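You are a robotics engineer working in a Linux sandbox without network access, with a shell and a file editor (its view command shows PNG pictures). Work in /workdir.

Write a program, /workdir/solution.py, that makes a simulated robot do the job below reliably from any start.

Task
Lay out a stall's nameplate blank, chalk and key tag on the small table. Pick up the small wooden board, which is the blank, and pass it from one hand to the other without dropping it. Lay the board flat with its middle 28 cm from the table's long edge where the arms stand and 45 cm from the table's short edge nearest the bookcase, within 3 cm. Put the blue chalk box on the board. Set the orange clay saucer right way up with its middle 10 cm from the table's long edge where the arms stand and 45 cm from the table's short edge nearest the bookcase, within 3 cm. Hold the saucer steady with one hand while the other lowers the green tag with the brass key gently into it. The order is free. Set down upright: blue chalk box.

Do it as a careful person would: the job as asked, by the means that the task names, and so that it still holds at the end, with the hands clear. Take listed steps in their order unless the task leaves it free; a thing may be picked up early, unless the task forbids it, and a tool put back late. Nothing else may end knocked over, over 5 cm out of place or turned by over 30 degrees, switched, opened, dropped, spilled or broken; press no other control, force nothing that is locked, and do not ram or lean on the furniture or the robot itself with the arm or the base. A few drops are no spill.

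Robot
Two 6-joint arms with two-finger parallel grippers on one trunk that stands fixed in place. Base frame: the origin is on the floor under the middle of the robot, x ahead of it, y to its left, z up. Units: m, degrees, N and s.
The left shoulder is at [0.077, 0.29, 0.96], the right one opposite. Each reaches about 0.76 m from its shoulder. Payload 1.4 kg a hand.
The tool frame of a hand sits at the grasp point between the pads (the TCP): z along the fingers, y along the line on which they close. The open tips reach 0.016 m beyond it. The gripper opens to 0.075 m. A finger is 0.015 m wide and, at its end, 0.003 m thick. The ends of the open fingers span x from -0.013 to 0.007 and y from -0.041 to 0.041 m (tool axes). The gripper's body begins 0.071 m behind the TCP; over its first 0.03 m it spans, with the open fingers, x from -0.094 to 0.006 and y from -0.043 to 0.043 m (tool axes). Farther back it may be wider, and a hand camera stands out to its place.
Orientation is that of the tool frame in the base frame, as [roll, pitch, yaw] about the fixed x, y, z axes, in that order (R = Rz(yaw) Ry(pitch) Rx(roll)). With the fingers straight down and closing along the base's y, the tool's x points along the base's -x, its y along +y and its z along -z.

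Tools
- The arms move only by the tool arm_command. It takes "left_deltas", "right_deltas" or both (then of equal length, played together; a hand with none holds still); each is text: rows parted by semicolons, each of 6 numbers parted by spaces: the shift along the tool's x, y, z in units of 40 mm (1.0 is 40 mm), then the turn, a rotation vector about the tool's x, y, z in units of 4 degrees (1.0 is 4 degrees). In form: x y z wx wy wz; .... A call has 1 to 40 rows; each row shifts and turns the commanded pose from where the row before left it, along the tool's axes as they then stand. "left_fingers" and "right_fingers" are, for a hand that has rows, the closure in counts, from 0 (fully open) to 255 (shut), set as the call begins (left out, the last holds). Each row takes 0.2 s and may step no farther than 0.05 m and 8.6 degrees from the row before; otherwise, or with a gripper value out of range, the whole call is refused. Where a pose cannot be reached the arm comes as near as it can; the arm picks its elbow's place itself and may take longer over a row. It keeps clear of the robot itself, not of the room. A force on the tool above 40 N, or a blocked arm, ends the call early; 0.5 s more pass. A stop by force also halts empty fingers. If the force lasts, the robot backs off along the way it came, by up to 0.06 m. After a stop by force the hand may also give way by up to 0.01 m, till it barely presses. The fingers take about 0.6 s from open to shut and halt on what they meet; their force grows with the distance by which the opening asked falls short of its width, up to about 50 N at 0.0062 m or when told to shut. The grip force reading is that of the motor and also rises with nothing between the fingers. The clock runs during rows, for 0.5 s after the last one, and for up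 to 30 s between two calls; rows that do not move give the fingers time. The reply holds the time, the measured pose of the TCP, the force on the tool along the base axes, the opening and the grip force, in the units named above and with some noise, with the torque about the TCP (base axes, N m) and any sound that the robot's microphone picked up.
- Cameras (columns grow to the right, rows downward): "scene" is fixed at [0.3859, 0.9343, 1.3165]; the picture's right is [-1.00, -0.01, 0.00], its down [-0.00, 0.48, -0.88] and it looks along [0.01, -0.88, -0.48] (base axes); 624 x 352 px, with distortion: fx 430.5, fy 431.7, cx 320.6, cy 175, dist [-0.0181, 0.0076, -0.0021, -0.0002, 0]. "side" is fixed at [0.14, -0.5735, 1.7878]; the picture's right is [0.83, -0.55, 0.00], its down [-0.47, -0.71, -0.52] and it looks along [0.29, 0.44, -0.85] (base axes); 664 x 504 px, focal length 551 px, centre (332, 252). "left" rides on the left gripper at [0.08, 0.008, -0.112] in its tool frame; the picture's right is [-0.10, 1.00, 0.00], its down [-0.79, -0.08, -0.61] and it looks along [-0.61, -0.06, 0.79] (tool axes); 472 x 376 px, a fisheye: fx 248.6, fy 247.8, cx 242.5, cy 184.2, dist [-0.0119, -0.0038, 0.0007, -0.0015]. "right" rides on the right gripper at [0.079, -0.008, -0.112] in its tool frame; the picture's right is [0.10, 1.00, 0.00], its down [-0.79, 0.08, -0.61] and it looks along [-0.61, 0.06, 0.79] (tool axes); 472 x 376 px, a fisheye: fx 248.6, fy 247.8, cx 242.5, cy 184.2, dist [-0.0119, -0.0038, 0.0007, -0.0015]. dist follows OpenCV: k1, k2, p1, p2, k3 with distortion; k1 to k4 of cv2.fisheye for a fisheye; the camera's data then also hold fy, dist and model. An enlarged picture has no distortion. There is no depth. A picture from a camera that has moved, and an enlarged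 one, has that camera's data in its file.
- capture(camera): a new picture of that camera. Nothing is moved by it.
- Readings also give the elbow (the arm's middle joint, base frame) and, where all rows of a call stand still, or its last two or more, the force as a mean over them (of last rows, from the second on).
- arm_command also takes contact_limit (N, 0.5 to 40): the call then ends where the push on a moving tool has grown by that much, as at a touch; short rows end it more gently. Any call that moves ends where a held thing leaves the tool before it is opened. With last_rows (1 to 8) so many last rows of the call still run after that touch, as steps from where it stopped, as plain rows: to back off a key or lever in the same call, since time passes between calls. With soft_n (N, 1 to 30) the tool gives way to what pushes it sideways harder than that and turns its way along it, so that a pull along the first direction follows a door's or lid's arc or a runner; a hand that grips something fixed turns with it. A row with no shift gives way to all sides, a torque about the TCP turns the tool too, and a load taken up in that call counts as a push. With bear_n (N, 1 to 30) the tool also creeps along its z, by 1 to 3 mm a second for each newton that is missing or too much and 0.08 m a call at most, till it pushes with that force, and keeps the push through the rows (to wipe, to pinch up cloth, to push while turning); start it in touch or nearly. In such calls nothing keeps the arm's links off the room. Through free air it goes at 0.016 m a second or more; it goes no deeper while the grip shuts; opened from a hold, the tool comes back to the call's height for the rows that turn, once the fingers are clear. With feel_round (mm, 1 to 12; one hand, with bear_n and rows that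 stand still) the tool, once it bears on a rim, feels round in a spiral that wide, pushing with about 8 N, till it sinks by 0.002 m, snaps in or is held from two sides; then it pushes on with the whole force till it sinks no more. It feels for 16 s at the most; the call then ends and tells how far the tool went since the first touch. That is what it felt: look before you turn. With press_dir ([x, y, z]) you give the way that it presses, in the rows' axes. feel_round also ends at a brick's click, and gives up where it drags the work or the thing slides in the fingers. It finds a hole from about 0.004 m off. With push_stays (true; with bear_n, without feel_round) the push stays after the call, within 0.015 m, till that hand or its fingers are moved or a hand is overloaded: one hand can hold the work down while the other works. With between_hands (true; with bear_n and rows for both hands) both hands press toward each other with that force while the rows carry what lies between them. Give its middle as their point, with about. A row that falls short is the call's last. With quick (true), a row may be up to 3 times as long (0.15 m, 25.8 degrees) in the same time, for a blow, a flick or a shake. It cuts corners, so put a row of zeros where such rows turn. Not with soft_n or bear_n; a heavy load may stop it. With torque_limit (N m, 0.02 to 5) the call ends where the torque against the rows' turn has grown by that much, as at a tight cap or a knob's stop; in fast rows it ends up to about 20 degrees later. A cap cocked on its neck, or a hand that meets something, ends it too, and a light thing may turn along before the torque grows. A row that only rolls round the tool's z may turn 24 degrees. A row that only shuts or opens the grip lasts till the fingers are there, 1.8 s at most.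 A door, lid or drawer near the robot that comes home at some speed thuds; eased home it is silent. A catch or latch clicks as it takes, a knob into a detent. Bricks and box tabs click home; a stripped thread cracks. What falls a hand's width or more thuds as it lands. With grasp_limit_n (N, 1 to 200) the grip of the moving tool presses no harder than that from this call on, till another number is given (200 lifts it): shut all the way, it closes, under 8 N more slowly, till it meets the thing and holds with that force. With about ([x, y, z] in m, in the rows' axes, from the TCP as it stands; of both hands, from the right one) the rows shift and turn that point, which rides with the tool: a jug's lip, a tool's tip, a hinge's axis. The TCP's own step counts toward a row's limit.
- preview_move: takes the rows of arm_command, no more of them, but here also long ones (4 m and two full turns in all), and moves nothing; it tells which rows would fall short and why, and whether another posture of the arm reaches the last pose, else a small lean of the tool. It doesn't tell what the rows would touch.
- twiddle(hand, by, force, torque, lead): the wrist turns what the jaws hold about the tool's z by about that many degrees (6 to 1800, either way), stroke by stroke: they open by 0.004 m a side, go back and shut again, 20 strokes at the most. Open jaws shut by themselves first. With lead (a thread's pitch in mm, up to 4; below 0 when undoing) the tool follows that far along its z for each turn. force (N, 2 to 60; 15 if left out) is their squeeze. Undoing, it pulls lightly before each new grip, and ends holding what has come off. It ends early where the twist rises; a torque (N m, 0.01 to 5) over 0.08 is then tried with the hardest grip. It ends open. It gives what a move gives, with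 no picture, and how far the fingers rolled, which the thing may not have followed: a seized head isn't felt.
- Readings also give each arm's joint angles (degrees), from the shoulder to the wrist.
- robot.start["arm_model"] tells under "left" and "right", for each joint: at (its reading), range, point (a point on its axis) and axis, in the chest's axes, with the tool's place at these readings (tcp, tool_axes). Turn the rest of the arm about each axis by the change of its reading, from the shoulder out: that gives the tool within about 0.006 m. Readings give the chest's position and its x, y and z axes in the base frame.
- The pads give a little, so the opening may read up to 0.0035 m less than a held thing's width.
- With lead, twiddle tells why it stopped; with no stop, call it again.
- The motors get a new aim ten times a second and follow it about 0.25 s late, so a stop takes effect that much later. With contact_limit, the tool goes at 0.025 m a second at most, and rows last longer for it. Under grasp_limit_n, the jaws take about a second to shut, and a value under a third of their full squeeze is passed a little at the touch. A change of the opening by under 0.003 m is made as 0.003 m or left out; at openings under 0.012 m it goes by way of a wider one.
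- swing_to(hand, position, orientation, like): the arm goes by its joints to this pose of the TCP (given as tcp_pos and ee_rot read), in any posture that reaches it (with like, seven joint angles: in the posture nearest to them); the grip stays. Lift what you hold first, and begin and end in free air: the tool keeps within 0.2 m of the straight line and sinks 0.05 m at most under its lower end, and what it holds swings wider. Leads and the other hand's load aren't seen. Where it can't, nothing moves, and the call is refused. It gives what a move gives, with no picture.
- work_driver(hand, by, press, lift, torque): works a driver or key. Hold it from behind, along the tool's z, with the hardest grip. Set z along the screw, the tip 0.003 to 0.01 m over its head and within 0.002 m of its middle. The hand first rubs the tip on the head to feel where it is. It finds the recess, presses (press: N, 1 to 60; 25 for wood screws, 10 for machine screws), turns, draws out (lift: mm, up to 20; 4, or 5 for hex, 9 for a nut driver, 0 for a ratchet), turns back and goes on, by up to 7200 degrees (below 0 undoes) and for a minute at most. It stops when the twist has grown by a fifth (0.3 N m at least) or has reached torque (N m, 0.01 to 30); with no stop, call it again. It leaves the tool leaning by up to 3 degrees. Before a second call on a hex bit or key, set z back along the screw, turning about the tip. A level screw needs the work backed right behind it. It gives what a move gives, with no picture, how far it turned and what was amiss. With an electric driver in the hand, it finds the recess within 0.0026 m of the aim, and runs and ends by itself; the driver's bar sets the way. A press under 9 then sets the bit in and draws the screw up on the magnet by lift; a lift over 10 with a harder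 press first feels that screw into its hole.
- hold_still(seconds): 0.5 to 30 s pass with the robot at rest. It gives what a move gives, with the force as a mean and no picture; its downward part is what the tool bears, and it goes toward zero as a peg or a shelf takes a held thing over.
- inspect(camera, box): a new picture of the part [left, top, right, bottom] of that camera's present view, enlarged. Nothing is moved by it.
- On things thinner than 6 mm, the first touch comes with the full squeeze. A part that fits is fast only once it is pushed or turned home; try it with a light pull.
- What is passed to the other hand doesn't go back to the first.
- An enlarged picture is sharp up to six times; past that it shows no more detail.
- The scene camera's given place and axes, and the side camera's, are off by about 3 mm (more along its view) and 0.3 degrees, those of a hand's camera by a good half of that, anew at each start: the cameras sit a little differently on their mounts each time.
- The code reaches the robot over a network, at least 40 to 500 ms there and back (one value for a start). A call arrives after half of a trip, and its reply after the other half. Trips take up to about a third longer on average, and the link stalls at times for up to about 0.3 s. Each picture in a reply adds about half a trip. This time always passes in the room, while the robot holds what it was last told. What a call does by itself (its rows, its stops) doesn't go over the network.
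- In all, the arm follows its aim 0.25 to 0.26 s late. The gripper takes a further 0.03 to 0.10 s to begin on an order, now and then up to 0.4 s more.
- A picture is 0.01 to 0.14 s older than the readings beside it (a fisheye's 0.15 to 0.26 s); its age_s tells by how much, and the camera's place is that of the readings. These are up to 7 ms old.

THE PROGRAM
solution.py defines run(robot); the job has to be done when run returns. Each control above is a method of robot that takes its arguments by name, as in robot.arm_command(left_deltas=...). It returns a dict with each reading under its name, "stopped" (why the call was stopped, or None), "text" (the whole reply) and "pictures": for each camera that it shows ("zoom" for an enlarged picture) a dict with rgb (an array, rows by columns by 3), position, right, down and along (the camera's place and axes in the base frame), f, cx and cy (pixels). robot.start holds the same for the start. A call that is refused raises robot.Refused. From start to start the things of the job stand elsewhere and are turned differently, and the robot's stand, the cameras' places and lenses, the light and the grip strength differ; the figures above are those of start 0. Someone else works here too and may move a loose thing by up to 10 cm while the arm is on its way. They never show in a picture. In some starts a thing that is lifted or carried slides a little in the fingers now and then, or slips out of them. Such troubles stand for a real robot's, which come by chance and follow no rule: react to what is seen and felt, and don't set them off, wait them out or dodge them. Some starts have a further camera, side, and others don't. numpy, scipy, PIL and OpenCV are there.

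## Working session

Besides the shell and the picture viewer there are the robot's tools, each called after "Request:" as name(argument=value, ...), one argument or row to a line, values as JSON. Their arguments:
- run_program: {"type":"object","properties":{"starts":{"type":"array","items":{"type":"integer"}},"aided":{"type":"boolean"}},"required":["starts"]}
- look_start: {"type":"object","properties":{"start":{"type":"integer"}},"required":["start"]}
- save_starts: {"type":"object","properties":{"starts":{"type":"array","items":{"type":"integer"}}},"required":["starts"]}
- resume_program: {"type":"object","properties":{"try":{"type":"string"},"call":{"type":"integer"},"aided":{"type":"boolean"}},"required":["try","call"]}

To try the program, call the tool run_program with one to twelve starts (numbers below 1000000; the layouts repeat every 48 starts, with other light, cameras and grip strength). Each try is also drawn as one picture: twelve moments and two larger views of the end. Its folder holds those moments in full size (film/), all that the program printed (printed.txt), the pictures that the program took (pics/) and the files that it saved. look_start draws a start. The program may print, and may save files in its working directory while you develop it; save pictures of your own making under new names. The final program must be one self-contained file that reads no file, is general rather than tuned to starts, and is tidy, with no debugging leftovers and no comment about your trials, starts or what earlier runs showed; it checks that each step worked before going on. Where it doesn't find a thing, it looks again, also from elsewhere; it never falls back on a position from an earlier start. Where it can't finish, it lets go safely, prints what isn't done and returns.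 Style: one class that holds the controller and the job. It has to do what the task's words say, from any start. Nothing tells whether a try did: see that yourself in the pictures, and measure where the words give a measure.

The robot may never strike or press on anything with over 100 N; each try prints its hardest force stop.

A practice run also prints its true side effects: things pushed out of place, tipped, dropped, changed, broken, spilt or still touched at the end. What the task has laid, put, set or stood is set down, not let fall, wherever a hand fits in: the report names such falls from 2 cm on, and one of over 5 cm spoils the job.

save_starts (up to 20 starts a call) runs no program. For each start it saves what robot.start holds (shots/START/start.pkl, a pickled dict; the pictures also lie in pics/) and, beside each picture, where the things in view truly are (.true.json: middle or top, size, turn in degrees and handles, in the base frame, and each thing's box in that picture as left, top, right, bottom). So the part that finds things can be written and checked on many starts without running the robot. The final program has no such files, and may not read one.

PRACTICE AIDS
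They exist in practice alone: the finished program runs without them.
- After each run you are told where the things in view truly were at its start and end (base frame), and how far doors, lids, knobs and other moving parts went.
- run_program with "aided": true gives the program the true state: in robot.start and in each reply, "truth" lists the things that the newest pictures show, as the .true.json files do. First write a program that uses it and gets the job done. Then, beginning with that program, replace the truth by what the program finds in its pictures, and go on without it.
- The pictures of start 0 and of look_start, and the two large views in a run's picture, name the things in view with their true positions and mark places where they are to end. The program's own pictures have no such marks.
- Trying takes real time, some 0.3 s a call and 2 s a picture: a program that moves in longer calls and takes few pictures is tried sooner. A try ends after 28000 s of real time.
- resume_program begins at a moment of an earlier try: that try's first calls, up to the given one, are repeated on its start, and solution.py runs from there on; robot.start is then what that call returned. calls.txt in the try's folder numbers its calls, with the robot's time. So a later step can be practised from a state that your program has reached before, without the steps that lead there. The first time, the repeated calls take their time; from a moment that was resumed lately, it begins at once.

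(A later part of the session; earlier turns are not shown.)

```bash
cd /workdir/runs; ls -la --time-style=full-iso 014_start975 | tail -12; cat 014_start975/printed.txt; grep -v "None False" 014_start975/log.txt | sed -E 's/err \[[^]]*\]//; s/table \[[^;]*;//; s/ tilt 0//g' | tail -22 | cut -c1-250; tail -3 014_start975/calls.txt | cut -c1-200
```

```text
-rw-r--r--  1 agent agent   31583 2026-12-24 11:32:25.231102031 +0000 ov_064_left.jpg
-rw-r--r--  1 agent agent   31113 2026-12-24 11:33:16.036686087 +0000 ov_071_left.jpg
-rw-r--r--  1 agent agent   46461 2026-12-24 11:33:18.632299965 +0000 ov_073_right.jpg
-rw-r--r--  1 agent agent   43412 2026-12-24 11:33:18.624294773 +0000 ov_073_scene.jpg
-rw-r--r--  1 agent agent   33384 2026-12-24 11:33:34.889018069 +0000 ov_076_left.jpg
-rw-r--r--  1 agent agent   34499 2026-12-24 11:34:02.298081232 +0000 ov_085_left.jpg
-rw-r--r--  1 agent agent   34545 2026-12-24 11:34:05.082587841 +0000 ov_086_left.jpg
-rw-r--r--  1 agent agent   45389 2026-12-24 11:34:05.088890090 +0000 ov_086_right.jpg
-rw-r--r--  1 agent agent   41467 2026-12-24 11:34:05.075874771 +0000 ov_086_scene.jpg
drwxr-xr-x  2 agent agent    4096 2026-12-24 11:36:18.411113178 +0000 pics
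-rw-r--r--  1 agent agent       0 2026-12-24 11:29:07.976760770 +0000 printed.txt
-rw-r--r--  1 agent agent   89731 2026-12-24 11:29:07.439340709 +0000 solution.py
[#34 66s] close_on right board
   #38 look right board True  w 59.9 [627 328 840] yaw -135 TRUE [0.627, 0.33, 0.84] yaw -135.0 
   #41 look right board True  w 59.9 [628 331 840] yaw -135 TRUE [0.627, 0.33, 0.84] yaw -135.0 
   #44 look right board True  w 59.9 [628 332 840] yaw -136 TRUE [0.627, 0.33, 0.84] yaw -135.0 
   #47 settle left over [-0.4 -2.1 -8.7 -0.6  0.8 -0.4] [2.4, 0.4, -0.5]
   #48 shut right 0.0106 54.8 [1.1, 0.2, 1.2] [ 45. 100.  21. -31.  -0.  90.]
   #51 look right board True  w 10.6 [627 332 866] yaw -135 tilt 1 TRUE [0.626, 0.33, 0.868] yaw -135.0 tilt 1 inhand [-1.1 -0.9  1.5 -0.4  0.9 -1.9]
   plan 2.34 right skip ((),) (0.3s)
   #54 look right board True  w 10.6 [561 174 954] yaw -141 tilt 1 TRUE [0.561, 0.178, 0.953] yaw -141.0 tilt 1 inhand [-1.3 -2.1 -0.1 -0.1  0.4 -1.1]
[#54 95s] close_on left board
   #58 look left board True  w 59.8 [560 172 955] yaw -142 tilt 1 TRUE [0.561, 0.177, 0.953] yaw -141.0 tilt 1 
   #61 look left board True  w 59.8 [559 171 955] yaw -142 tilt 1 TRUE [0.561, 0.177, 0.953] yaw -141.0 tilt 1 
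   #64 look left board True  w 59.8 [559 170 955] yaw -142 tilt 1 TRUE [0.561, 0.177, 0.953] yaw -141.0 tilt 1 
   #66 shut left 0.0106 55.1 [-3.6, -0.5, 1.2] [ 13.  44. 112. -67. -65. -91.]
[#66 109s] let_go right
   #71 look left board True  w 10.6 [562 170 951] yaw -141 tilt 1 TRUE [0.561, 0.176, 0.949] yaw -141.0 tilt 1 inhand [-0.9  1.2  0.2  0.3 -1.7 -0.5]
   #73 survey 3s  board [562 170 951] yaw -141 tilt 1 e6; mug [628 325 788] yaw -135 e14; saucer [511 550 754] yaw -0 e6; chalk [517 253 758] yaw 56 e2; tag [193 556 747] yaw 135 e9 handle 16
[#73 129s] lay_board
   plan 0.89 left skip ((),) (0.1s)
   #76 look left board True  w 10.6 [419 330 798] yaw -135 tilt 17 TRUE [0.418, 0.331, 0.797] yaw -136.0 tilt 17 inhand [-2.1 -0.1 -0.5 -0.3 -1.5 -0.3]
   #86 survey 6s  board [411 325 746] yaw -135 e8; mug [628 325 788] yaw -135 e14; saucer [509 550 754] yaw -0 e6; chalk [517 253 758] yaw 55 e3; tag [193 556 747] yaw 135 e9 handle 12
[#86 152s] place_chalk
84 151.6 s capture
85 151.8 s capture
86 152.0 s capture
```

```bash
cd /workdir; ls; wc -l src/*.py; cat build.sh; ls dev; free -m
```

```text
__pycache__
build.sh
dev
pics
runs
shots
solution.py
src
start0
  168 src/a_geom.py
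  181 src/b_optics.py
   51 src/c_grips.py
  453 src/d_sense.py
  253 src/e_move.py
  411 src/f_job.py
 1517 total
#!/bin/bash
cd /workdir; cat src/*.py > solution.py
for f in "$@"; do cat dev/$f.py >> solution.py; done
python3 -m py_compile solution.py
all.txt
cam.py
col.py
collect.py
colplot.py
data.py
debug.py
ed.py
feas.py
fitw.py
guard.py
handerr.py
handerr2.py
handshow.py
hcollect.py
hd.py
hd2.py
herr.pkl
kin.py
lib.py
low.py
m.png
m2.png
mock.py
mock0.py
mont.py
noside.py
ovs.py
replay.py
replay0.py
t1.py
t2.py
t_anchor.py
track.py
vistest.py
vshow.py
               total        used        free      shared  buff/cache   available
Mem:            3984         349        3355          13         505        3634
Swap:              0           0           0
```

```bash
cd /workdir; cat src/a_geom.py src/b_optics.py src/c_grips.py
```

```text
"""Lay out a nameplate blank, a chalk box, a saucer and a key tag with two arms."""
import collections
import functools
import itertools

import cv2
import numpy as np
from scipy import linalg, ndimage
from scipy.spatial.transform import Rotation

DEG = np.pi / 180
HANDS = ("left", "right")
OTHER = {"left": "right", "right": "left"}
SMALL_THINGS = ("chalk", "saucer", "tag")

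# The arms: link sizes (m) and joint ranges (yaw, shoulder, elbow, wrist pitch, wrist yaw, roll).
ARM_BASE = {"left": np.array([0.06, 0.3, 0.96]), "right": np.array([0.06, -0.3, 0.96])}
SHOULDER, UPPER_ARM, FOREARM, WRIST = 0.02, 0.264, np.hypot(0.245, 0.06), 0.074
FOREARM_KINK = np.arctan2(0.06, 0.245)
WRIST_IN_TOOL = np.array([-0.044, 0.0, -0.1663])
TOOL_AT_ZERO = np.array([[0.0, 0, 1], [0, 1, 0], [-1, 0, 0]])
JOINT_LOW = np.array([-120, -60, 17, -88, -88, -118]) * DEG
JOINT_HIGH = np.array([120, 118, 170, 88, 88, 118]) * DEG
OPEN = 0.075
STAND = np.array([0.04, 0, 0.847]), np.array([0.126, 0.45, 0.033])

# The furniture and the things: sizes (m).
TABLE_Z = 0.74
TABLE = np.array([0.62, 0.90, 0.0])
BOARD = np.array([0.205, 0.122, 0.011])
CHALK = np.array([0.112, 0.026, 0.036])
TAG = np.array([0.051, 0.042, 0.014])
SAUCER_RIM, SAUCER_FOOT, SAUCER_HEIGHT, SAUCER_FLOOR = 0.061, 0.049, 0.028, 0.005
SAUCER_FLARE = 25 * DEG
MUG_RADIUS, MUG_HEIGHT = 0.039, 0.095


def turn(axis, angle):
    """Homogeneous rotation(s) about the coordinate axis 0, 1 or 2."""
    angle = np.asarray(angle, float)
    pose = np.tile(np.eye(4), angle.shape + (1, 1))
    i, j = (axis + 1) % 3, (axis + 2) % 3
    pose[..., i, i] = pose[..., j, j] = np.cos(angle)
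    pose[..., j, i], pose[..., i, j] = np.sin(angle), -np.sin(angle)
    return pose


def shift(x=0.0, y=0.0, z=0.0):
    """Homogeneous translation(s)."""
    offset = np.stack(np.broadcast_arrays(x, y, z), -1)
    pose = np.tile(np.eye(4), offset.shape[:-1] + (1, 1))
    pose[..., :3, 3] = offset
    return pose


def frame(axes, origin=(0, 0, 0)):
    pose = np.eye(4)
    pose[:3, :3], pose[:3, 3] = axes, origin
    return pose


def inverse(pose):
    return np.linalg.inv(pose)


def apply(pose, points):
    """Carry points (n, 3) by one or many poses."""
    return points @ np.swapaxes(pose[..., :3, :3], -1, -2) + pose[..., None, :3, 3]


def nudged(pose, step):
    """The pose shifted by step[:3] and turned about its own origin by step[3:], in base axes."""
    return frame(cv2.Rodrigues(np.asarray(step[3:], float))[0] @ pose[:3, :3], pose[:3, 3] + step[:3])


def between(start, end):
    """The step that nudges start into end."""
    spin = Rotation.from_matrix(end[:3, :3] @ start[:3, :3].T).as_rotvec()
    return np.r_[end[:3, 3] - start[:3, 3], spin]


def heading(pose):
    return np.arctan2(pose[..., 1, 0], pose[..., 0, 0])


def norm(vectors):
    return np.sqrt(np.sum(np.square(vectors), axis=-1))


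def grid(*values):
    """All combinations of the values, as one flat array for each argument."""
    return [part.ravel() for part in np.meshgrid(*values, indexing="ij")]


def arm_frames(hand, joints):
    """Frames of the upper arm, the forearm, the wrist link and the tool."""
    yaw, shoulder, elbow, pitch, swing, roll = np.moveaxis(joints, -1, 0)
    upper = shift(*ARM_BASE[hand]) @ turn(2, yaw) @ shift(x=SHOULDER) @ turn(1, shoulder)
    fore = upper @ shift(z=UPPER_ARM) @ turn(1, elbow - FOREARM_KINK)
    wrist = fore @ shift(z=FOREARM) @ turn(1, pitch + FOREARM_KINK - np.pi / 2)
    tool = wrist @ shift(x=WRIST) @ turn(2, swing) @ turn(0, roll) @ (frame(TOOL_AT_ZERO) @ shift(*-WRIST_IN_TOOL))
    return upper, fore, wrist, tool


def arm_joints(hand, tool):
    """Joint angles for tool pose(s); beyond reach the elbow angle falls below its range."""
    centre = tool[..., :3, 3] + tool[..., :3, :3] @ WRIST_IN_TOOL - ARM_BASE[hand]
    yaw = np.arctan2(centre[..., 1], centre[..., 0])
    axes = (turn(2, -yaw) @ tool)[..., :3, :3] @ TOOL_AT_ZERO.T
    slope = np.arctan2(-axes[..., 2, 0], axes[..., 0, 0])
    out = norm(centre[..., :2]) - SHOULDER - WRIST * np.cos(slope)
    up = centre[..., 2] + WRIST * np.sin(slope)
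    cosine = (out ** 2 + up ** 2 - UPPER_ARM ** 2 - FOREARM ** 2) / (2 * UPPER_ARM * FOREARM)
    bend = np.arccos(np.clip(cosine, -1, 1)) - np.maximum(cosine - 1, 0)
    shoulder = np.arctan2(out, up) - np.arctan2(FOREARM * np.sin(bend), UPPER_ARM + FOREARM * np.cos(bend))
    elbow = bend + FOREARM_KINK
    return np.stack([yaw, shoulder, elbow, slope - shoulder - elbow + np.pi / 2,
                     np.arcsin(np.clip(axes[..., 1, 0], -1, 1)), np.arctan2(-axes[..., 1, 2], axes[..., 1, 1])], -1)


def joint_slack(joints):
    """Degrees left to the nearest joint limit."""
    return np.minimum(joints - JOINT_LOW, JOINT_HIGH - joints).min(-1) / DEG


def hand_balls(opening):
    """The gripper and its camera as balls (x, y, z, radius) in the tool frame; the fingers come first."""
    finger = [(0.002, 0.012, 0.003), (-0.009, 0.012, 0.003), (0.002, 0.001, 0.004), (-0.018, 0.001, 0.004),
              (0.001, -0.014, 0.005), (-0.015, -0.014, 0.005), (-0.032, -0.015, 0.005), (-0.001, -0.033, 0.008),
              (-0.024, -0.033, 0.008), (-0.046, -0.035, 0.008), (-0.005, -0.058, 0.013), (-0.03, -0.058, 0.013),
              (-0.057, -0.058, 0.013), (-0.083, -0.064, 0.013)]
    finger += [(x, -0.045, 0.011) for x in (0, -0.018, -0.042)] + [(x, -0.066, 0.014) for x in (-0.017, -0.044, -0.07)]
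    balls = [(x, side * (opening / 2 + r - 0.001), z, r) for x, z, r in finger for side in (-1, 1)]
    balls += [(x, y, -0.084, 0.018) for x in (-0.009, -0.044, -0.079) for y in (-0.026, 0, 0.026)]
    balls += [(-0.044, 0, -0.11, 0.032), (-0.044, 0, -0.14, 0.032), (0.015, 0, -0.12, 0.01),
              (0.04, 0, -0.12, 0.01), (0.063, 0, -0.12, 0.012), (0.088, 0, -0.119, 0.025)]
    return np.array(balls)


def link_balls():
    """Balls of the upper arm, the forearm and the wrist link, each in its own frame."""
    upper = [(0, 0, z, 0.042) for z in np.linspace(0.07, UPPER_ARM, 5)]
    fore = [(-0.058 * (1 - z / FOREARM), 0, z, 0.038) for z in np.linspace(0.01, FOREARM, 6)]
    wrist = [(0.04, 0, 0, 0.033), (WRIST, 0, 0, 0.036), (0.065, 0, 0.06, 0.044)]
    return np.array(upper), np.array(fore), np.array(wrist)


def carry_balls(pose, balls):
    centres = apply(pose, balls[:, :3])
    return np.concatenate([centres, np.broadcast_to(balls[:, 3:], centres.shape[:-1] + (1,))], -1)


def ball_gap(some, others):
    """The least distance between two sets of balls."""
    a, b = some[..., :3], others[..., :3]
    squared = (a * a).sum(-1)[..., None] + (b * b).sum(-1)[..., None, :] - 2 * a @ np.swapaxes(b, -1, -2)
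    return (np.sqrt(np.maximum(squared, 0)) - some[..., 3:] - others[..., None, :, 3]).min((-1, -2))


def solid_distance(points, solid):
    """Signed distance from points to a box (three half sizes) or an upright cylinder (radius, half height)."""
    pose, half = solid
    local = (points - pose[:3, 3]) @ pose[:3, :3]
    if len(half) == 2:
        local = np.stack([norm(local[..., :2]), local[..., 2]], -1)
    over = np.abs(local) - half
    return norm(np.maximum(over, 0)) + np.minimum(over.max(-1), 0)


def camera_pose(picture):
    """The camera frame (right, down, along) that a picture comes with."""
    u, _, vt = np.linalg.svd(np.array([picture["right"], picture["down"], picture["along"]], float).T)
    return frame(u @ vt, picture["position"])


def pixels(picture, points):
    """Array coordinates (column, row) of points given in the camera's frame."""
    x, y, z = np.moveaxis(points, -1, 0)
    k = picture.get("dist")
    if picture.get("model") == "fisheye":
        radius = np.hypot(x, y) + 1e-12
        angle = np.arctan2(radius, z)
        t = np.minimum(angle, 1.3) ** 2
        scale = angle * (1 + t * (k[0] + t * (k[1] + t * (k[2] + t * k[3])))) / radius
        a, b = x * scale, y * scale
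    else:
        a, b = x / np.maximum(z, 1e-4), y / np.maximum(z, 1e-4)
        if k is not None:
            t = np.minimum(a * a + b * b, 1.5)
            scale = 1 + t * (k[0] + t * (k[1] + t * k[4])) + np.clip(2 * (k[2] * b + k[3] * a), -0.1, 0.1)
            a, b = a * scale + k[3] * t, b * scale + k[2] * t
    return np.stack([picture["f"] * a + picture["cx"], picture.get("fy", picture["f"]) * b + picture["cy"]], -1) - 0.5


def sample(image, places, outside=np.nan):
    return ndimage.map_coordinates(image, [places[..., 1], places[..., 0]], order=1, cval=outside)


def ramp(value, zero, one):
    return np.clip((value - zero) / (one - zero), 0, 1)


def tints(rgb):
    """Log red over green, log green over blue and log brightness: the first two hardly change in shadow."""
    level = np.log(cv2.GaussianBlur(rgb.astype(np.float32), (0, 0), 0.8) + 4)
    return np.dstack([level[..., 0] - level[..., 1], level[..., 1] - level[..., 2], level.max(-1)])


def colour_maps(picture, wood):
    """How well each pixel matches each thing (0 to 1), judged against the tint of the table's wood."""
    red, yellow, light = np.moveaxis(tints(picture["rgb"]) - wood.astype(np.float32), -1, 0)
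    hue = red - 0.33 * yellow
    if picture.get("model") == "fisheye":
        rows, columns = np.indices(light.shape)
        light[np.hypot(columns - picture["cx"], rows - picture["cy"]) > picture["f"]] = np.nan
    lit, dim, shade = ramp(light, -1.7, -1.3), ramp(light, -2.3, -1.9), np.maximum(-light, 0)
    return {
        "table": lit * ramp(np.abs(hue), 0.11, 0.04) * ramp(yellow, -0.24, -0.1) * ramp(yellow, 0.45, 0.3),
        "board": dim * ramp(yellow - 0.15 * shade, 0.08, 0.2) * ramp(hue, 0.17, 0.11) * ramp(hue, -0.25, -0.12),
        "saucer": dim * ramp(hue - 0.02 * shade, 0.05, 0.14) * ramp(red, 0.03, 0.11),
        "tag": ramp(hue + 0.03 * shade, -0.13, -0.33) * ramp(yellow, -0.25, -0.1),
        "chalk": ramp(light, -1.9, -1.5) * ramp(red + yellow, -0.14, -0.42) * ramp(red, -0.03, -0.09),
        "blue": dim * ramp(red + yellow, -0.62, -0.85) * ramp(yellow, -0.42, -0.56),
        "mug": ramp(light, -0.7, -1.3),
    }


@functools.cache
def body_points(kind):
    """Points whose convex hull is the thing, about its middle (the table: about the middle of its top)."""
    def ring(a, b, z, power=1.0):
        t = np.arange(32) * np.pi / 16
        c, s = np.cos(t), np.sin(t)
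        return np.c_[a * np.sign(c) * np.abs(c) ** power, b * np.sign(s) * np.abs(s) ** power, np.full(32, z)]

    if kind == "saucer":
        return np.vstack([ring(SAUCER_RIM, SAUCER_RIM, 0.0125), ring(SAUCER_FOOT, SAUCER_FOOT, -SAUCER_HEIGHT / 2)])
    if kind == "mug":
        return np.vstack([ring(MUG_RADIUS, MUG_RADIUS, z) for z in (-MUG_HEIGHT / 2, MUG_HEIGHT / 2)])
    if kind == "tag":
        a, b, c = TAG / 2
        return np.vstack([ring(a * s, b * s, c * z, 0.75) for s, z in ((0.75, -1), (1, -0.3), (1, 0.3), (0.75, 1))])
    corners = np.array(list(itertools.product((-0.5, 0.5), repeat=3)))
    return corners * {"table": TABLE, "board": BOARD - 0.001, "chalk": CHALK}[kind]


def outline(kind, eye, count):
    """Points on a thing's silhouette seen from eye (both in its own frame), and points just ahead along it."""
    points = body_points(kind)
    along = np.clip(eye, points.min(0), points.max(0)) - eye - 1e-4 * eye
    along = np.array([0, 0, -1.0]) if kind == "table" else along / norm(along)
    right = np.cross(np.eye(3)[np.argmin(np.abs(along))], along)
    rays = points - eye
    flat = np.c_[rays @ right, rays @ np.cross(along, right)] / np.maximum(rays @ along, 1e-3)[:, None]
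    corners = points[cv2.convexHull(flat.astype(np.float32) * 1000, returnPoints=False).ravel()]
    loop = np.linspace(corners, np.roll(corners, -1, 0), 2 + 60 // len(corners), axis=1).reshape(-1, 3)
    rays = (loop - eye) / norm(loop - eye)[:, None]
    length = np.r_[0, np.cumsum(norm(np.diff(rays, axis=0)) + 1e-12)]
    at = (np.arange(count) + 0.5) / count * length[-1]
    return [np.stack([np.interp(s, length, column) for column in loop.T], -1) for s in (at, at + 1e-4)]


def hidden(points, eye, balls, solids):
    """Which points lie behind one of the balls or solids, seen from eye."""
    reach = norm(points - eye)[:, None]
    rays = (points - eye) / reach
    bounds = np.vstack([balls] + [np.r_[pose[:3, 3], norm(half) + 0.004] for pose, half in solids])
    ahead = rays @ (bounds[:, :3] - eye).T
    along = np.clip(ahead, 0, reach)
    crossed = norm(bounds[:, :3] - eye) ** 2 - along * (2 * ahead - along) < bounds[:, 3] ** 2
    covered = crossed[:, :len(balls)].any(1)
    for solid, near in zip(solids, crossed[:, len(balls):].T):
        near = near & ~covered
        if near.any():
            back = np.minimum(0.012 * 1.09 ** np.arange(50), reach[near])
            covered[near] = (solid_distance(points[near, None] - back[..., None] * rays[near, None], solid) < 0.004).any(1)
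    return covered


def find_edges(view, kind, places, normals, reach):
    """Offset (pixels, outward) and strength of the edge at which a thing's colour ends, along each normal."""
    window = 3 if reach < 10 else 5
    offsets = np.arange(-reach - window, reach + window + 1.0)
    lines = places[:, None] + offsets[:, None] * normals[:, None]
    spans = np.lib.stride_tricks.sliding_window_view(sample(view["maps"][kind], lines), 2 * window + 1, 1)
    inside = spans[..., :window].mean(-1)
    fall = np.nan_to_num(inside - spans[..., -window:].mean(-1) * (0.7 if kind == "table" and reach < 10 else 1))
    offsets, score = offsets[window:-window], np.maximum(fall, 0)
    peak = score
    if reach < 10:
        colour = np.stack([sample(layer, lines) for layer in view["soft"]], -1)
        peak = np.nan_to_num(norm(colour[:, window + 1:1 - window] - colour[:, window - 1:-window - 1]))
        score, fall = score * peak, ndimage.maximum_filter1d(fall, 5, axis=1) * ramp(peak, 3, 10)
    best = np.argmax(score * (1 - 0.3 * (offsets / reach) ** 2), 1)
    each = np.arange(len(best))
    weight = np.maximum(peak - 0.6 * peak[each, best, None], 1e-9) * (np.abs(offsets - offsets[best, None]) < window)
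    return (weight * offsets).sum(1) / weight.sum(1), np.where(np.abs(offsets[best]) < reach, fall[each, best], 0)


def fit_outlines(sightings, spread, reaches):
    """Fit parameters so that silhouettes fall on the edges in the pictures.

    Each sighting is (view, kind, place, covered): place(x) gives the thing's pose in the camera's frame, and
    covered(points in that frame) tells which are out of sight. spread is the prior covariance of x about zero,
    reaches the search widths in pixels. Each silhouette may also swell a little, as blur makes it. Returns x,
    its covariance and, for each sighting, the shares of its outline that are in sight and that lie on an edge.
    """
    size = len(spread)
    prior = linalg.block_diag(np.linalg.inv(spread), np.eye(len(sightings)) / 0.6 ** 2)
    x = np.zeros(len(prior))
    for reach in reaches:
        slopes, gaps, weights, counts = [], [], [], []
        for (view, kind, place, covered), own in zip(sightings, np.eye(len(sightings))):
            pose = place(x)
            points, ahead = outline(kind, inverse(pose)[:3, 3], 240 if kind == "table" else 80)
            at = pixels(view, apply(pose, points))
            tangent = pixels(view, apply(pose, ahead)) - at
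            normal = np.c_[tangent[:, 1], -tangent[:, 0]] / (norm(tangent)[:, None] + 1e-12)
            seen = ~np.isnan(sample(view["maps"][kind], at))
            seen[seen] = ~covered(apply(pose, points[seen]))
            gap, strength = find_edges(view, kind, at, normal, reach)
            moved = pixels(view, apply(np.array([place(x + step) for step in 1e-5 * np.eye(size, len(x))]), points))
            slopes.append(np.c_[(((moved - at) * normal).sum(-1) / 1e-5).T, np.tile(own, (len(at), 1))])
            gaps.append(gap - own @ x[size:])
            weights.append(ramp(strength, 0.2, 0.55) * seen)
            counts.append(seen)
        slope, gap, weight = np.vstack(slopes), np.concatenate(gaps), np.concatenate(weights)
        noise, step = 2.0 + 0.25 * reach, np.zeros(len(x))
        for width in np.geomspace(reach, max(1.2, reach / 6), 6):
            trust = weight / (1 + ((gap - slope @ step) / width) ** 2) ** 2 / noise ** 2
            information = prior + slope.T @ (trust[:, None] * slope)
            step = np.linalg.solve(information, slope.T @ (trust * gap) - prior @ x)
        x = x + step
    good = (weight > 0.3) & (np.abs(gap - slope @ step) < 3)
    parts = np.split(good, np.cumsum([len(seen) for seen in counts])[:-1])
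    shares = np.array([(seen.mean(), part.mean()) for seen, part in zip(counts, parts)])
    return x[:size], np.linalg.inv(information)[:size, :size], shares


def wood_tint(picture, area):
    """The commonest wood-like tint among the given points of the base frame."""
    at = pixels(picture, apply(inverse(camera_pose(picture)), area))
    found = np.stack([sample(layer, at) for layer in np.moveaxis(tints(picture["rgb"]), -1, 0)], -1)
    found = found[(found[:, 2] > 3.7) & (found[:, 1] > 0.18)]
    if len(found) < 20:
        return np.array([0.18, 0.42, 4.75])
    near = norm((found[::3, None, :2] - found[:, :2]) / [0.04, 0.08]) < 1
    return np.median(found[near[np.argmax(near.sum(1) * ramp(found[::3, 1], 0.15, 0.35))]], 0)


def thing_balls(kind):
    """A carried thing as balls in its own frame; the tag's ring and key hang down from its front."""
    if kind == "board":
        return np.stack(grid(np.linspace(-0.096, 0.096, 9), np.linspace(-0.055, 0.055, 5), [0], [0.007]), -1)
    if kind == "chalk":
        return np.stack(grid(np.linspace(-0.043, 0.043, 5), [0], [0], [0.018]), -1)
    if kind == "saucer":
        return np.c_[body_points(kind)[::2] * [0.93, 0.93, 0.7], np.full(32, 0.005)]
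    return np.array([(0, 0, 0, 0.022), (0.028, 0, -0.02, 0.014), (0.028, 0, -0.048, 0.014)])


def pinch(side, tilt):
    """Tool poses pointing down with the middle of the fingertips at the origin, leaning about the closing line."""
    return shift(z=0.01 * np.abs(np.sin(tilt))) @ turn(2, side) @ turn(1, np.pi + tilt) @ shift(0.003, 0, -0.016)


def grips(kind):
    """Ways to hold a thing: tool poses in its frame, and a cost for each."""
    if kind == "board":
        spots = [(0, s) for s in (-0.04, 0, 0.04)] + [(1, s) for s in (-0.08, -0.058, -0.035, 0, 0.035, 0.058, 0.08)]
        spot, end, skew, roll = grid(range(len(spots)), [0, np.pi], np.arange(-45, 46, 15) * DEG, [-1, 1])
        edge, along = np.array(spots)[spot].T
        half = BOARD[edge.astype(int)] / 2
        poses = (turn(2, end + edge * np.pi / 2) @ shift(0.013 - half, along) @ turn(2, skew)
                 @ frame(TOOL_AT_ZERO) @ turn(2, roll * np.pi / 2))
        middle = inverse(poses)[:, :3, 3]
        keep = np.abs(middle[:, 0]) < 0.06
        return poses[keep], ((middle[:, 0] / 0.06) ** 2 + 4 * middle[:, 2] + 0.6 * skew ** 2)[keep]
    if kind == "saucer":
        side, tilt, skew = grid([-np.pi / 2, np.pi / 2], np.arange(-40, 41, 10) * DEG, [0, 20 * DEG])
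        return (shift(0.0557, 0, 0.006) @ turn(1, SAUCER_FLARE + skew) @ shift(z=0.008 * skew - 0.01) @ pinch(side, tilt),
                1.5 * tilt ** 2 + 12 * skew)
    tilts = np.arange(-48, 49, 8) * DEG
    if kind == "chalk":
        side, tilt, along, skew = grid([0, np.pi], tilts, [-0.038, -0.018, 0, 0.018, 0.038], [-20 * DEG, 0, 20 * DEG])
        return (shift(along, 0, 0.017 * np.abs(skew) - 0.004) @ pinch(side + skew, tilt),
                1.2 * tilt ** 2 + (along / 0.025) ** 2 + 10 * np.abs(skew))
    side, tilt, skew = grid([0, np.pi], tilts, np.array([-40, -30, -18, 0, 18, 30, 40]) * DEG)
    return shift(z=-0.0065) @ pinch(side + skew, tilt), 2 * tilt ** 2 + 42 * np.abs(skew) ** 3


def seated(kind, ways):
    """The grips after the closing fingers have turned a thing's walls flat against their pads."""
    wall = {"chalk": [0, 1, 0], "saucer": [np.cos(SAUCER_FLARE), 0, -np.sin(SAUCER_FLARE)]}.get(kind, [0, 0, 0])
    normal = np.array(wall) @ ways[..., :3, :3]
    ways = ways.copy()
    spin = Rotation.from_rotvec(np.cross([0, 1, 0], normal * np.sign(normal[..., 1:2])))
    ways[..., :3, :3] = ways[..., :3, :3] @ spin.as_matrix()
    return ways
```

```bash
cd /workdir; cat src/e_move.py
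```

```text
    # ---- Judging poses ----

    def clearance(self, hand, joints, opening, load=None, skip=(), other=None):
        """Room around an arm and its load (kind, pose in the tool). Fingers and load may come down to the table."""
        balls = self.balls(hand, joints, opening)
        height = balls[..., 2] - balls[..., 3] - TABLE_Z
        gap = np.minimum(np.delete(height, np.s_[14:36], -1).min(-1) * 1.5 + 0.004, height.min(-1) * 10 + 0.05)
        gap = np.minimum(gap, ball_gap(balls[..., 14:, :], balls[..., :9, :]) - 0.02)
        as_read = self.balls(hand, joints, opening, np.zeros(27))[..., 5:, :]
        to_stand = solid_distance(as_read[..., :3], self.solids()[0]) - as_read[..., 3]
        gap = np.minimum(gap, np.minimum(to_stand[..., :9].min(-1) - 0.015, to_stand.min(-1)))
        if load:
            balls = np.concatenate([balls, carry_balls(self.true_frames(hand, joints)[3] @ load[1],
                                                       thing_balls(load[0]))], -2)
            skip = tuple(skip) + (load[0],)
        other = self.balls(OTHER[hand]) if other is None else other.copy()
        other[..., 3] += np.minimum(0.6 * other[..., 3], 0.016) + 0.005
        gap = np.minimum(gap, ball_gap(balls, other))
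        for solid in self.solids(skip):
            gap = np.minimum(gap, (solid_distance(balls[..., 5:, :3], solid) - balls[..., 5:, 3]).min(-1))
        return gap

    def reach_cost(self, hand, tools):
        joints, slack = self.joints_for(hand, tools)
        shun = sum(np.exp(-(norm(joints - posture) / (30 * DEG)) ** 2) for posture in self.troubles[hand])
        return np.where(slack > 2, 1.5 * ramp(slack, 18, 2) ** 2 + shun ** 2, np.inf)

    def cost(self, hand, tools, opening, load=None, skip=(), other=None, start=0.0):
        """Add to start how awkward tool poses are: infinite if out of reach or in collision."""
        cost = start + self.reach_cost(hand, tools)
        fit = np.isfinite(cost)
        if fit.any():
            load = load and (load[0], np.broadcast_to(load[1], tools.shape)[fit])
            gap = self.clearance(hand, self.joints_for(hand, tools[fit])[0], opening, load, skip, other)
            cost[fit] += np.where(gap > 0.002, 1.5 * ramp(gap, 0.03, 0.002) ** 2 + 3 * ramp(gap, 0.007, 0.002), np.inf)
        return cost

    # ---- Moving ----

    def send(self, hand, aims, **options):
        """Command the arm through the joint aims, a row each; tells whether it ran to the end."""
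        for first in range(0, len(aims), 40):
            part = aims[first:first + 40]
            poses = arm_frames(hand, np.vstack([self.aim[hand], part]))[3]
            steps = inverse(poses[:-1]) @ poses[1:]
            rows = np.c_[steps[:, :3, 3] / 0.04, Rotation.from_matrix(steps[:, :3, :3]).as_rotvec() / (4 * DEG)]
            options[hand + "_deltas"] = "; ".join(" ".join(f"{value:.5f}" for value in row) for row in rows)
            self.reading = self.robot.arm_command(**options)
            self.aim[hand] = part[-1]
            if self.reading["stopped"] or "would meet" in self.reading["text"]:
                self.aim[hand], self.lean[hand], self.trim[hand] = self.joints(hand), np.zeros(6), np.zeros(6)
                return False
        return True

    def anchor(self, hand):
        """Rows count from the commanded pose, which a stop leaves in doubt: command the present pose outright."""
        self.aim[hand], self.lean[hand], self.trim[hand] = self.joints(hand), np.zeros(6), np.zeros(6)
        self.reading = self.robot.swing_to(hand=hand, position=self.reading[hand + "_tcp_pos"],
                                           orientation=self.reading[hand + "_ee_rot"],
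                                           like=self.reading[hand + "_joint angles"])

    def sag(self, hand, joints):
        """How far the joints give under what the hand holds."""
        if hand not in self.held:
            return np.zeros(6)
        kind, in_tool = self.held[hand]
        heights = (arm_frames(hand, joints + 1e-4 * np.eye(7, 6))[3] @ in_tool)[:, 2, 3]
        return self.WEIGHT[kind] * (heights[:6] - heights[6]) / 1e-4 / self.STIFFNESS

    def follow(self, hand, path, speed):
        """Run along joint waypoints with a soft start and end, leading each joint by its friction and sag."""
        path = np.vstack([self.joints(hand), path])
        tools = arm_frames(hand, path)[3]
        spin = Rotation.from_matrix((inverse(tools[:-1]) @ tools[1:])[:, :3, :3]).magnitude()
        spin = np.maximum(spin, np.abs(np.diff(path, axis=0)).max(1)) / (np.clip(40 * speed, 2.5, 6.5) * DEG)
        length = np.r_[0, np.cumsum(np.maximum(norm(np.diff(tools[:, :3, 3], axis=0)) / (0.2 * speed), spin) + 1e-9)]
        count = np.arange(int(length[-1]) + 3) + 0.5
        pace = np.cumsum(np.minimum(np.minimum(count, count[::-1]) / 2, 1))
        strain = self.aim[hand] - path[0] - self.DEAD_BAND * self.lean[hand]
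        aims, last = [], path[0]
        for at, blend in zip(pace / pace[-1] * length[-1], ramp(count, -0.5, 2.5)):
            joints = np.array([np.interp(at, length, column) for column in path.T])
            self.lean[hand] = np.clip(self.lean[hand] + np.clip((joints - last) / (0.2 * DEG), -1, 1), -1, 1)
            lead = (1 - blend) * strain + blend * (self.sag(hand, joints) + self.trim[hand])
            aims.append(joints + self.DEAD_BAND * self.lean[hand] + lead)
            last = joints
        arrived = self.send(hand, np.array(aims))
        self.check_holds()
        if not arrived:
            raise RuntimeError(f"the {hand} arm was stopped: {self.reading['stopped'] or 'too near the robot itself'}")

    def ease_off(self, hand):
        """Relax an arm whose hand bears down on something; tells if it did."""
        if self.reading[hand + "_force"][2] < 10:
            return False
        self.send(hand, np.linspace(self.aim[hand], self.joints(hand), 4)[1:3])
        self.trim[hand] = np.zeros(6)
        return True

    def settle(self, hand, pose, tolerance=0.002):
        """Work off what the soft joints have left of a move."""
        target = np.clip(self.joints_for(hand, pose)[0], JOINT_LOW, JOINT_HIGH)
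        for last in (False, False, False, True):
            miss = between(self.read_tool(hand), arm_frames(hand, target)[3])
            if self.ease_off(hand) or last or (norm(miss[:3]) < tolerance and norm(miss[3:]) < 1.5 * DEG):
                return
            error = np.clip(target - self.joints(hand), -1.5 * DEG, 1.5 * DEG)
            lean = np.where(np.abs(error) > 0.1 * DEG, np.sign(error), self.lean[hand])
            step = 0.9 * error + 0.6 * self.DEAD_BAND * (lean - self.lean[hand])
            extra = self.aim[hand] + step - target - self.DEAD_BAND * lean - self.sag(hand, target)
            self.lean[hand], self.trim[hand] = lean, np.clip(extra / 2, -DEG, DEG)
            self.send(hand, self.aim[hand] + np.outer([0.5, 1], step))
            self.check_holds()

    def slide(self, hand, pose, speed=0.06):
        """Move the tool straight to a pose nearby."""
        start = self.tool(hand)
        line = np.array([nudged(start, between(start, pose) * part) for part in np.linspace(0.125, 1, 8)])
        joints = self.joints_for(hand, line)[0]
        if joint_slack(joints).min() < -6:
            raise RuntimeError(f"a short move is out of the {hand} arm's reach")
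        self.follow(hand, np.clip(joints, JOINT_LOW, JOINT_HIGH), speed)

    def route(self, hand, goal):
        """A clear joint path to the goal: direct, or by way of raised or random postures."""
        start, load = self.joints(hand), self.held.get(hand)

        def raised(joints, rise):
            lifted = arm_joints(hand, shift(z=rise) @ arm_frames(hand, joints)[3])
            return np.clip(lifted, JOINT_LOW + [0, 0, 0.15, 0.03, 0, 0], JOINT_HIGH - [0, 0, 0, 0.03, 0, 0])

        def room(path):
            gap = self.clearance(hand, path, self.width(hand), load)
            tools = self.true_frames(hand, path)[3]
            low = carry_balls(tools @ load[1], thing_balls(load[0])) if load else carry_balls(tools, hand_balls(OPEN))
            return np.minimum(gap, (low[..., 2] - low[..., 3]).min(-1) - TABLE_Z + 0.005), tools

        ends, (first, final) = room(np.array([start, goal]))
        rises = (0, 0.04, 0.09, 0.16)
        vias = [(raised(start, a), raised(goal, b)) for a, b in itertools.product(rises, rises)]
        for _ in range(260):
            parts, up = np.sort(self.random.uniform(-0.3, 1.3, (2, 6)).clip(0, 1), 0), self.random.uniform(0, 0.22, 2)
            scatter = self.random.normal(0, self.random.uniform(0, 0.3), (2, 6))
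            vias.append([raised(start + (goal - start) * p + s, rise) for p, s, rise in zip(parts, scatter, up)])
        best = (np.inf, None, np.inf)
        for tried, via in enumerate(vias):
            if tried in (1, 16, 70) and best[2] < 0.002:
                break
            stops = [start, *via, goal]
            path = np.vstack([np.linspace(a, b, int(np.abs(b - a) @ [30, 30, 22, 14, 12, 8] / 1.5) + 2)
                              for a, b in zip(stops, stops[1:])])
            path[1:-1] = ndimage.uniform_filter1d(path, 3, axis=0)[1:-1]
            gap, tools = room(path)
            need = np.minimum(0.03, np.minimum(*[end - 0.002 + 0.2 * norm(tools[:, :3, 3] - pose[:3, 3])
                                                 for end, pose in zip(ends, (first, final))]))
            lack = max(np.max(need - gap), 0)
            effort = np.abs(np.diff(path, axis=0)).max(1).sum() + 4 * norm(np.diff(tools[:, :3, 3], axis=0)).sum()
            if effort + 400 * lack < best[0]:
                best = (effort + 400 * lack, path, lack)
        if best[2] > 0.018:
            raise RuntimeError(f"no clear way for the {hand} arm")
        return best[1]

    def travel(self, hand, goal):
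        """Go through free air to a tool pose or to joint angles; an arm that ends far off is anchored anew."""
        if goal.shape == (4, 4):
            goal = self.joints_for(hand, goal)[0]
        if joint_slack(goal) < -6:
            raise RuntimeError(f"a pose is out of the {hand} arm's reach")
        goal = np.clip(goal, JOINT_LOW, JOINT_HIGH)
        for _ in range(2):
            if np.abs(goal - self.joints(hand)).max() > 1.5 * DEG:
                self.trim[hand] = self.trim[hand] * 0.6
                self.follow(hand, self.route(hand, goal)[1:], 0.12 if hand in self.held else 0.19)
            if np.abs(goal - self.joints(hand)).max() < 3 * DEG:
                return
            self.anchor(hand)

    def rest(self, *hands):
        for hand in hands:
            if hand not in self.held:
                self.travel(hand, self.REST[hand])

    def jaws(self, hand, opening, rows=2, **options):
        """Set the opening; a stop on force halts the fingers, so they are then told again."""
        options[hand + "_fingers"] = int(round(255 * (1 - min(opening, OPEN) / OPEN)))
        if not any(self.send(hand, np.tile(self.aim[hand], (rows, 1)), **options) for _ in range(3)):
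            raise RuntimeError(f"the {hand} fingers are blocked")

    def grips_something(self, hand, kind):
        least, most = self.THICKNESS[kind]
        return least < self.width(hand) < most

    def check_holds(self):
        for hand, (kind, _) in list(self.held.items()):
            if not self.grips_something(hand, kind):
                del self.held[hand], self.things[kind]
                raise RuntimeError(f"the {kind} slipped out of the {hand} hand")

    def close_on(self, hand, kind, grip, force):
        """Bring the fingers round a thing, guided by the hand's camera, and close them on it."""
        planned = self.pose(kind)
        self.jaws(hand, self.JAWS[kind], rows=1)
        self.travel(hand, planned @ grip @ self.STANDOFF)
        for standoff in (self.STANDOFF, shift(z=-0.036), np.eye(4)):
            if standoff is not self.STANDOFF:
                self.slide(hand, self.pose(kind) @ grip @ standoff)
                self.settle(hand, self.pose(kind) @ grip @ standoff, 0.003)
            seen = self.look(hand, kind) or self.filled(kind, self.pose(kind), [self.latest]) > 0.85
            change = between(planned, self.pose(kind))
            if not seen or norm(change[:3]) > 0.02 or norm(change[3:]) > (35 if kind == "tag" else 15) * DEG:
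                raise RuntimeError(f"the {kind} is not where it was")
        self.settle(hand, self.pose(kind) @ grip)
        if norm(between(self.tool(hand), self.pose(kind) @ grip)[:3]) > 0.012:
            raise RuntimeError(f"the {hand} hand did not get to the {kind}")
        self.jaws(hand, 0, rows=6, grasp_limit_n=force)
        if not self.grips_something(hand, kind):
            raise RuntimeError(f"the {hand} hand did not get hold of the {kind}")

    def pick_up(self, hand, kind, grip):
        self.close_on(hand, kind, grip, self.SQUEEZE[kind])
        self.held[hand] = (kind, inverse(seated(kind, grip)))
        self.slide(hand, shift(z=self.HOVER[kind]) @ self.tool(hand))
        self.look(hand, kind)

    def let_go(self, hand, opening):
        """Open the fingers and draw them back along their length."""
        if hand in self.held:
            kind = self.held[hand][0]
            self.things[kind] = self.pose(kind)
            del self.held[hand]
        self.jaws(hand, opening, rows=3)
        self.trim[hand] = np.zeros(6)
        self.slide(hand, self.tool(hand) @ self.STANDOFF)

    def set_down(self, hand, target, onto=None):
        """Carry the held thing over a target pose, look at what is to carry it, lower it till it stands and let go."""
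        kind = self.held[hand][0]
        self.travel(hand, shift(z=self.HOVER[kind]) @ target @ inverse(self.held[hand][1]))
        self.look(hand, kind)
        if onto:
            before = self.pose(onto)
            if not self.look(hand, onto, self.latest) and self.filled(onto, before, [self.latest]) < 0.5:
                raise RuntimeError(f"the {onto} is not where it was")
            target = shift(*between(before, self.pose(onto))[:2]) @ target
        tools = target @ (self.LOWERING if kind == "tag" else shift(z=[0.01, -0.004])) @ inverse(self.held[hand][1])
        self.slide(hand, tools[0])
        self.settle(hand, tools[0])
        for tool in tools[1:]:
            self.slide(hand, tool, 0.022)
        self.ease_off(hand)
        self.let_go(hand, self.width(hand) + (0.011 if kind == "tag" else 0.022))
```

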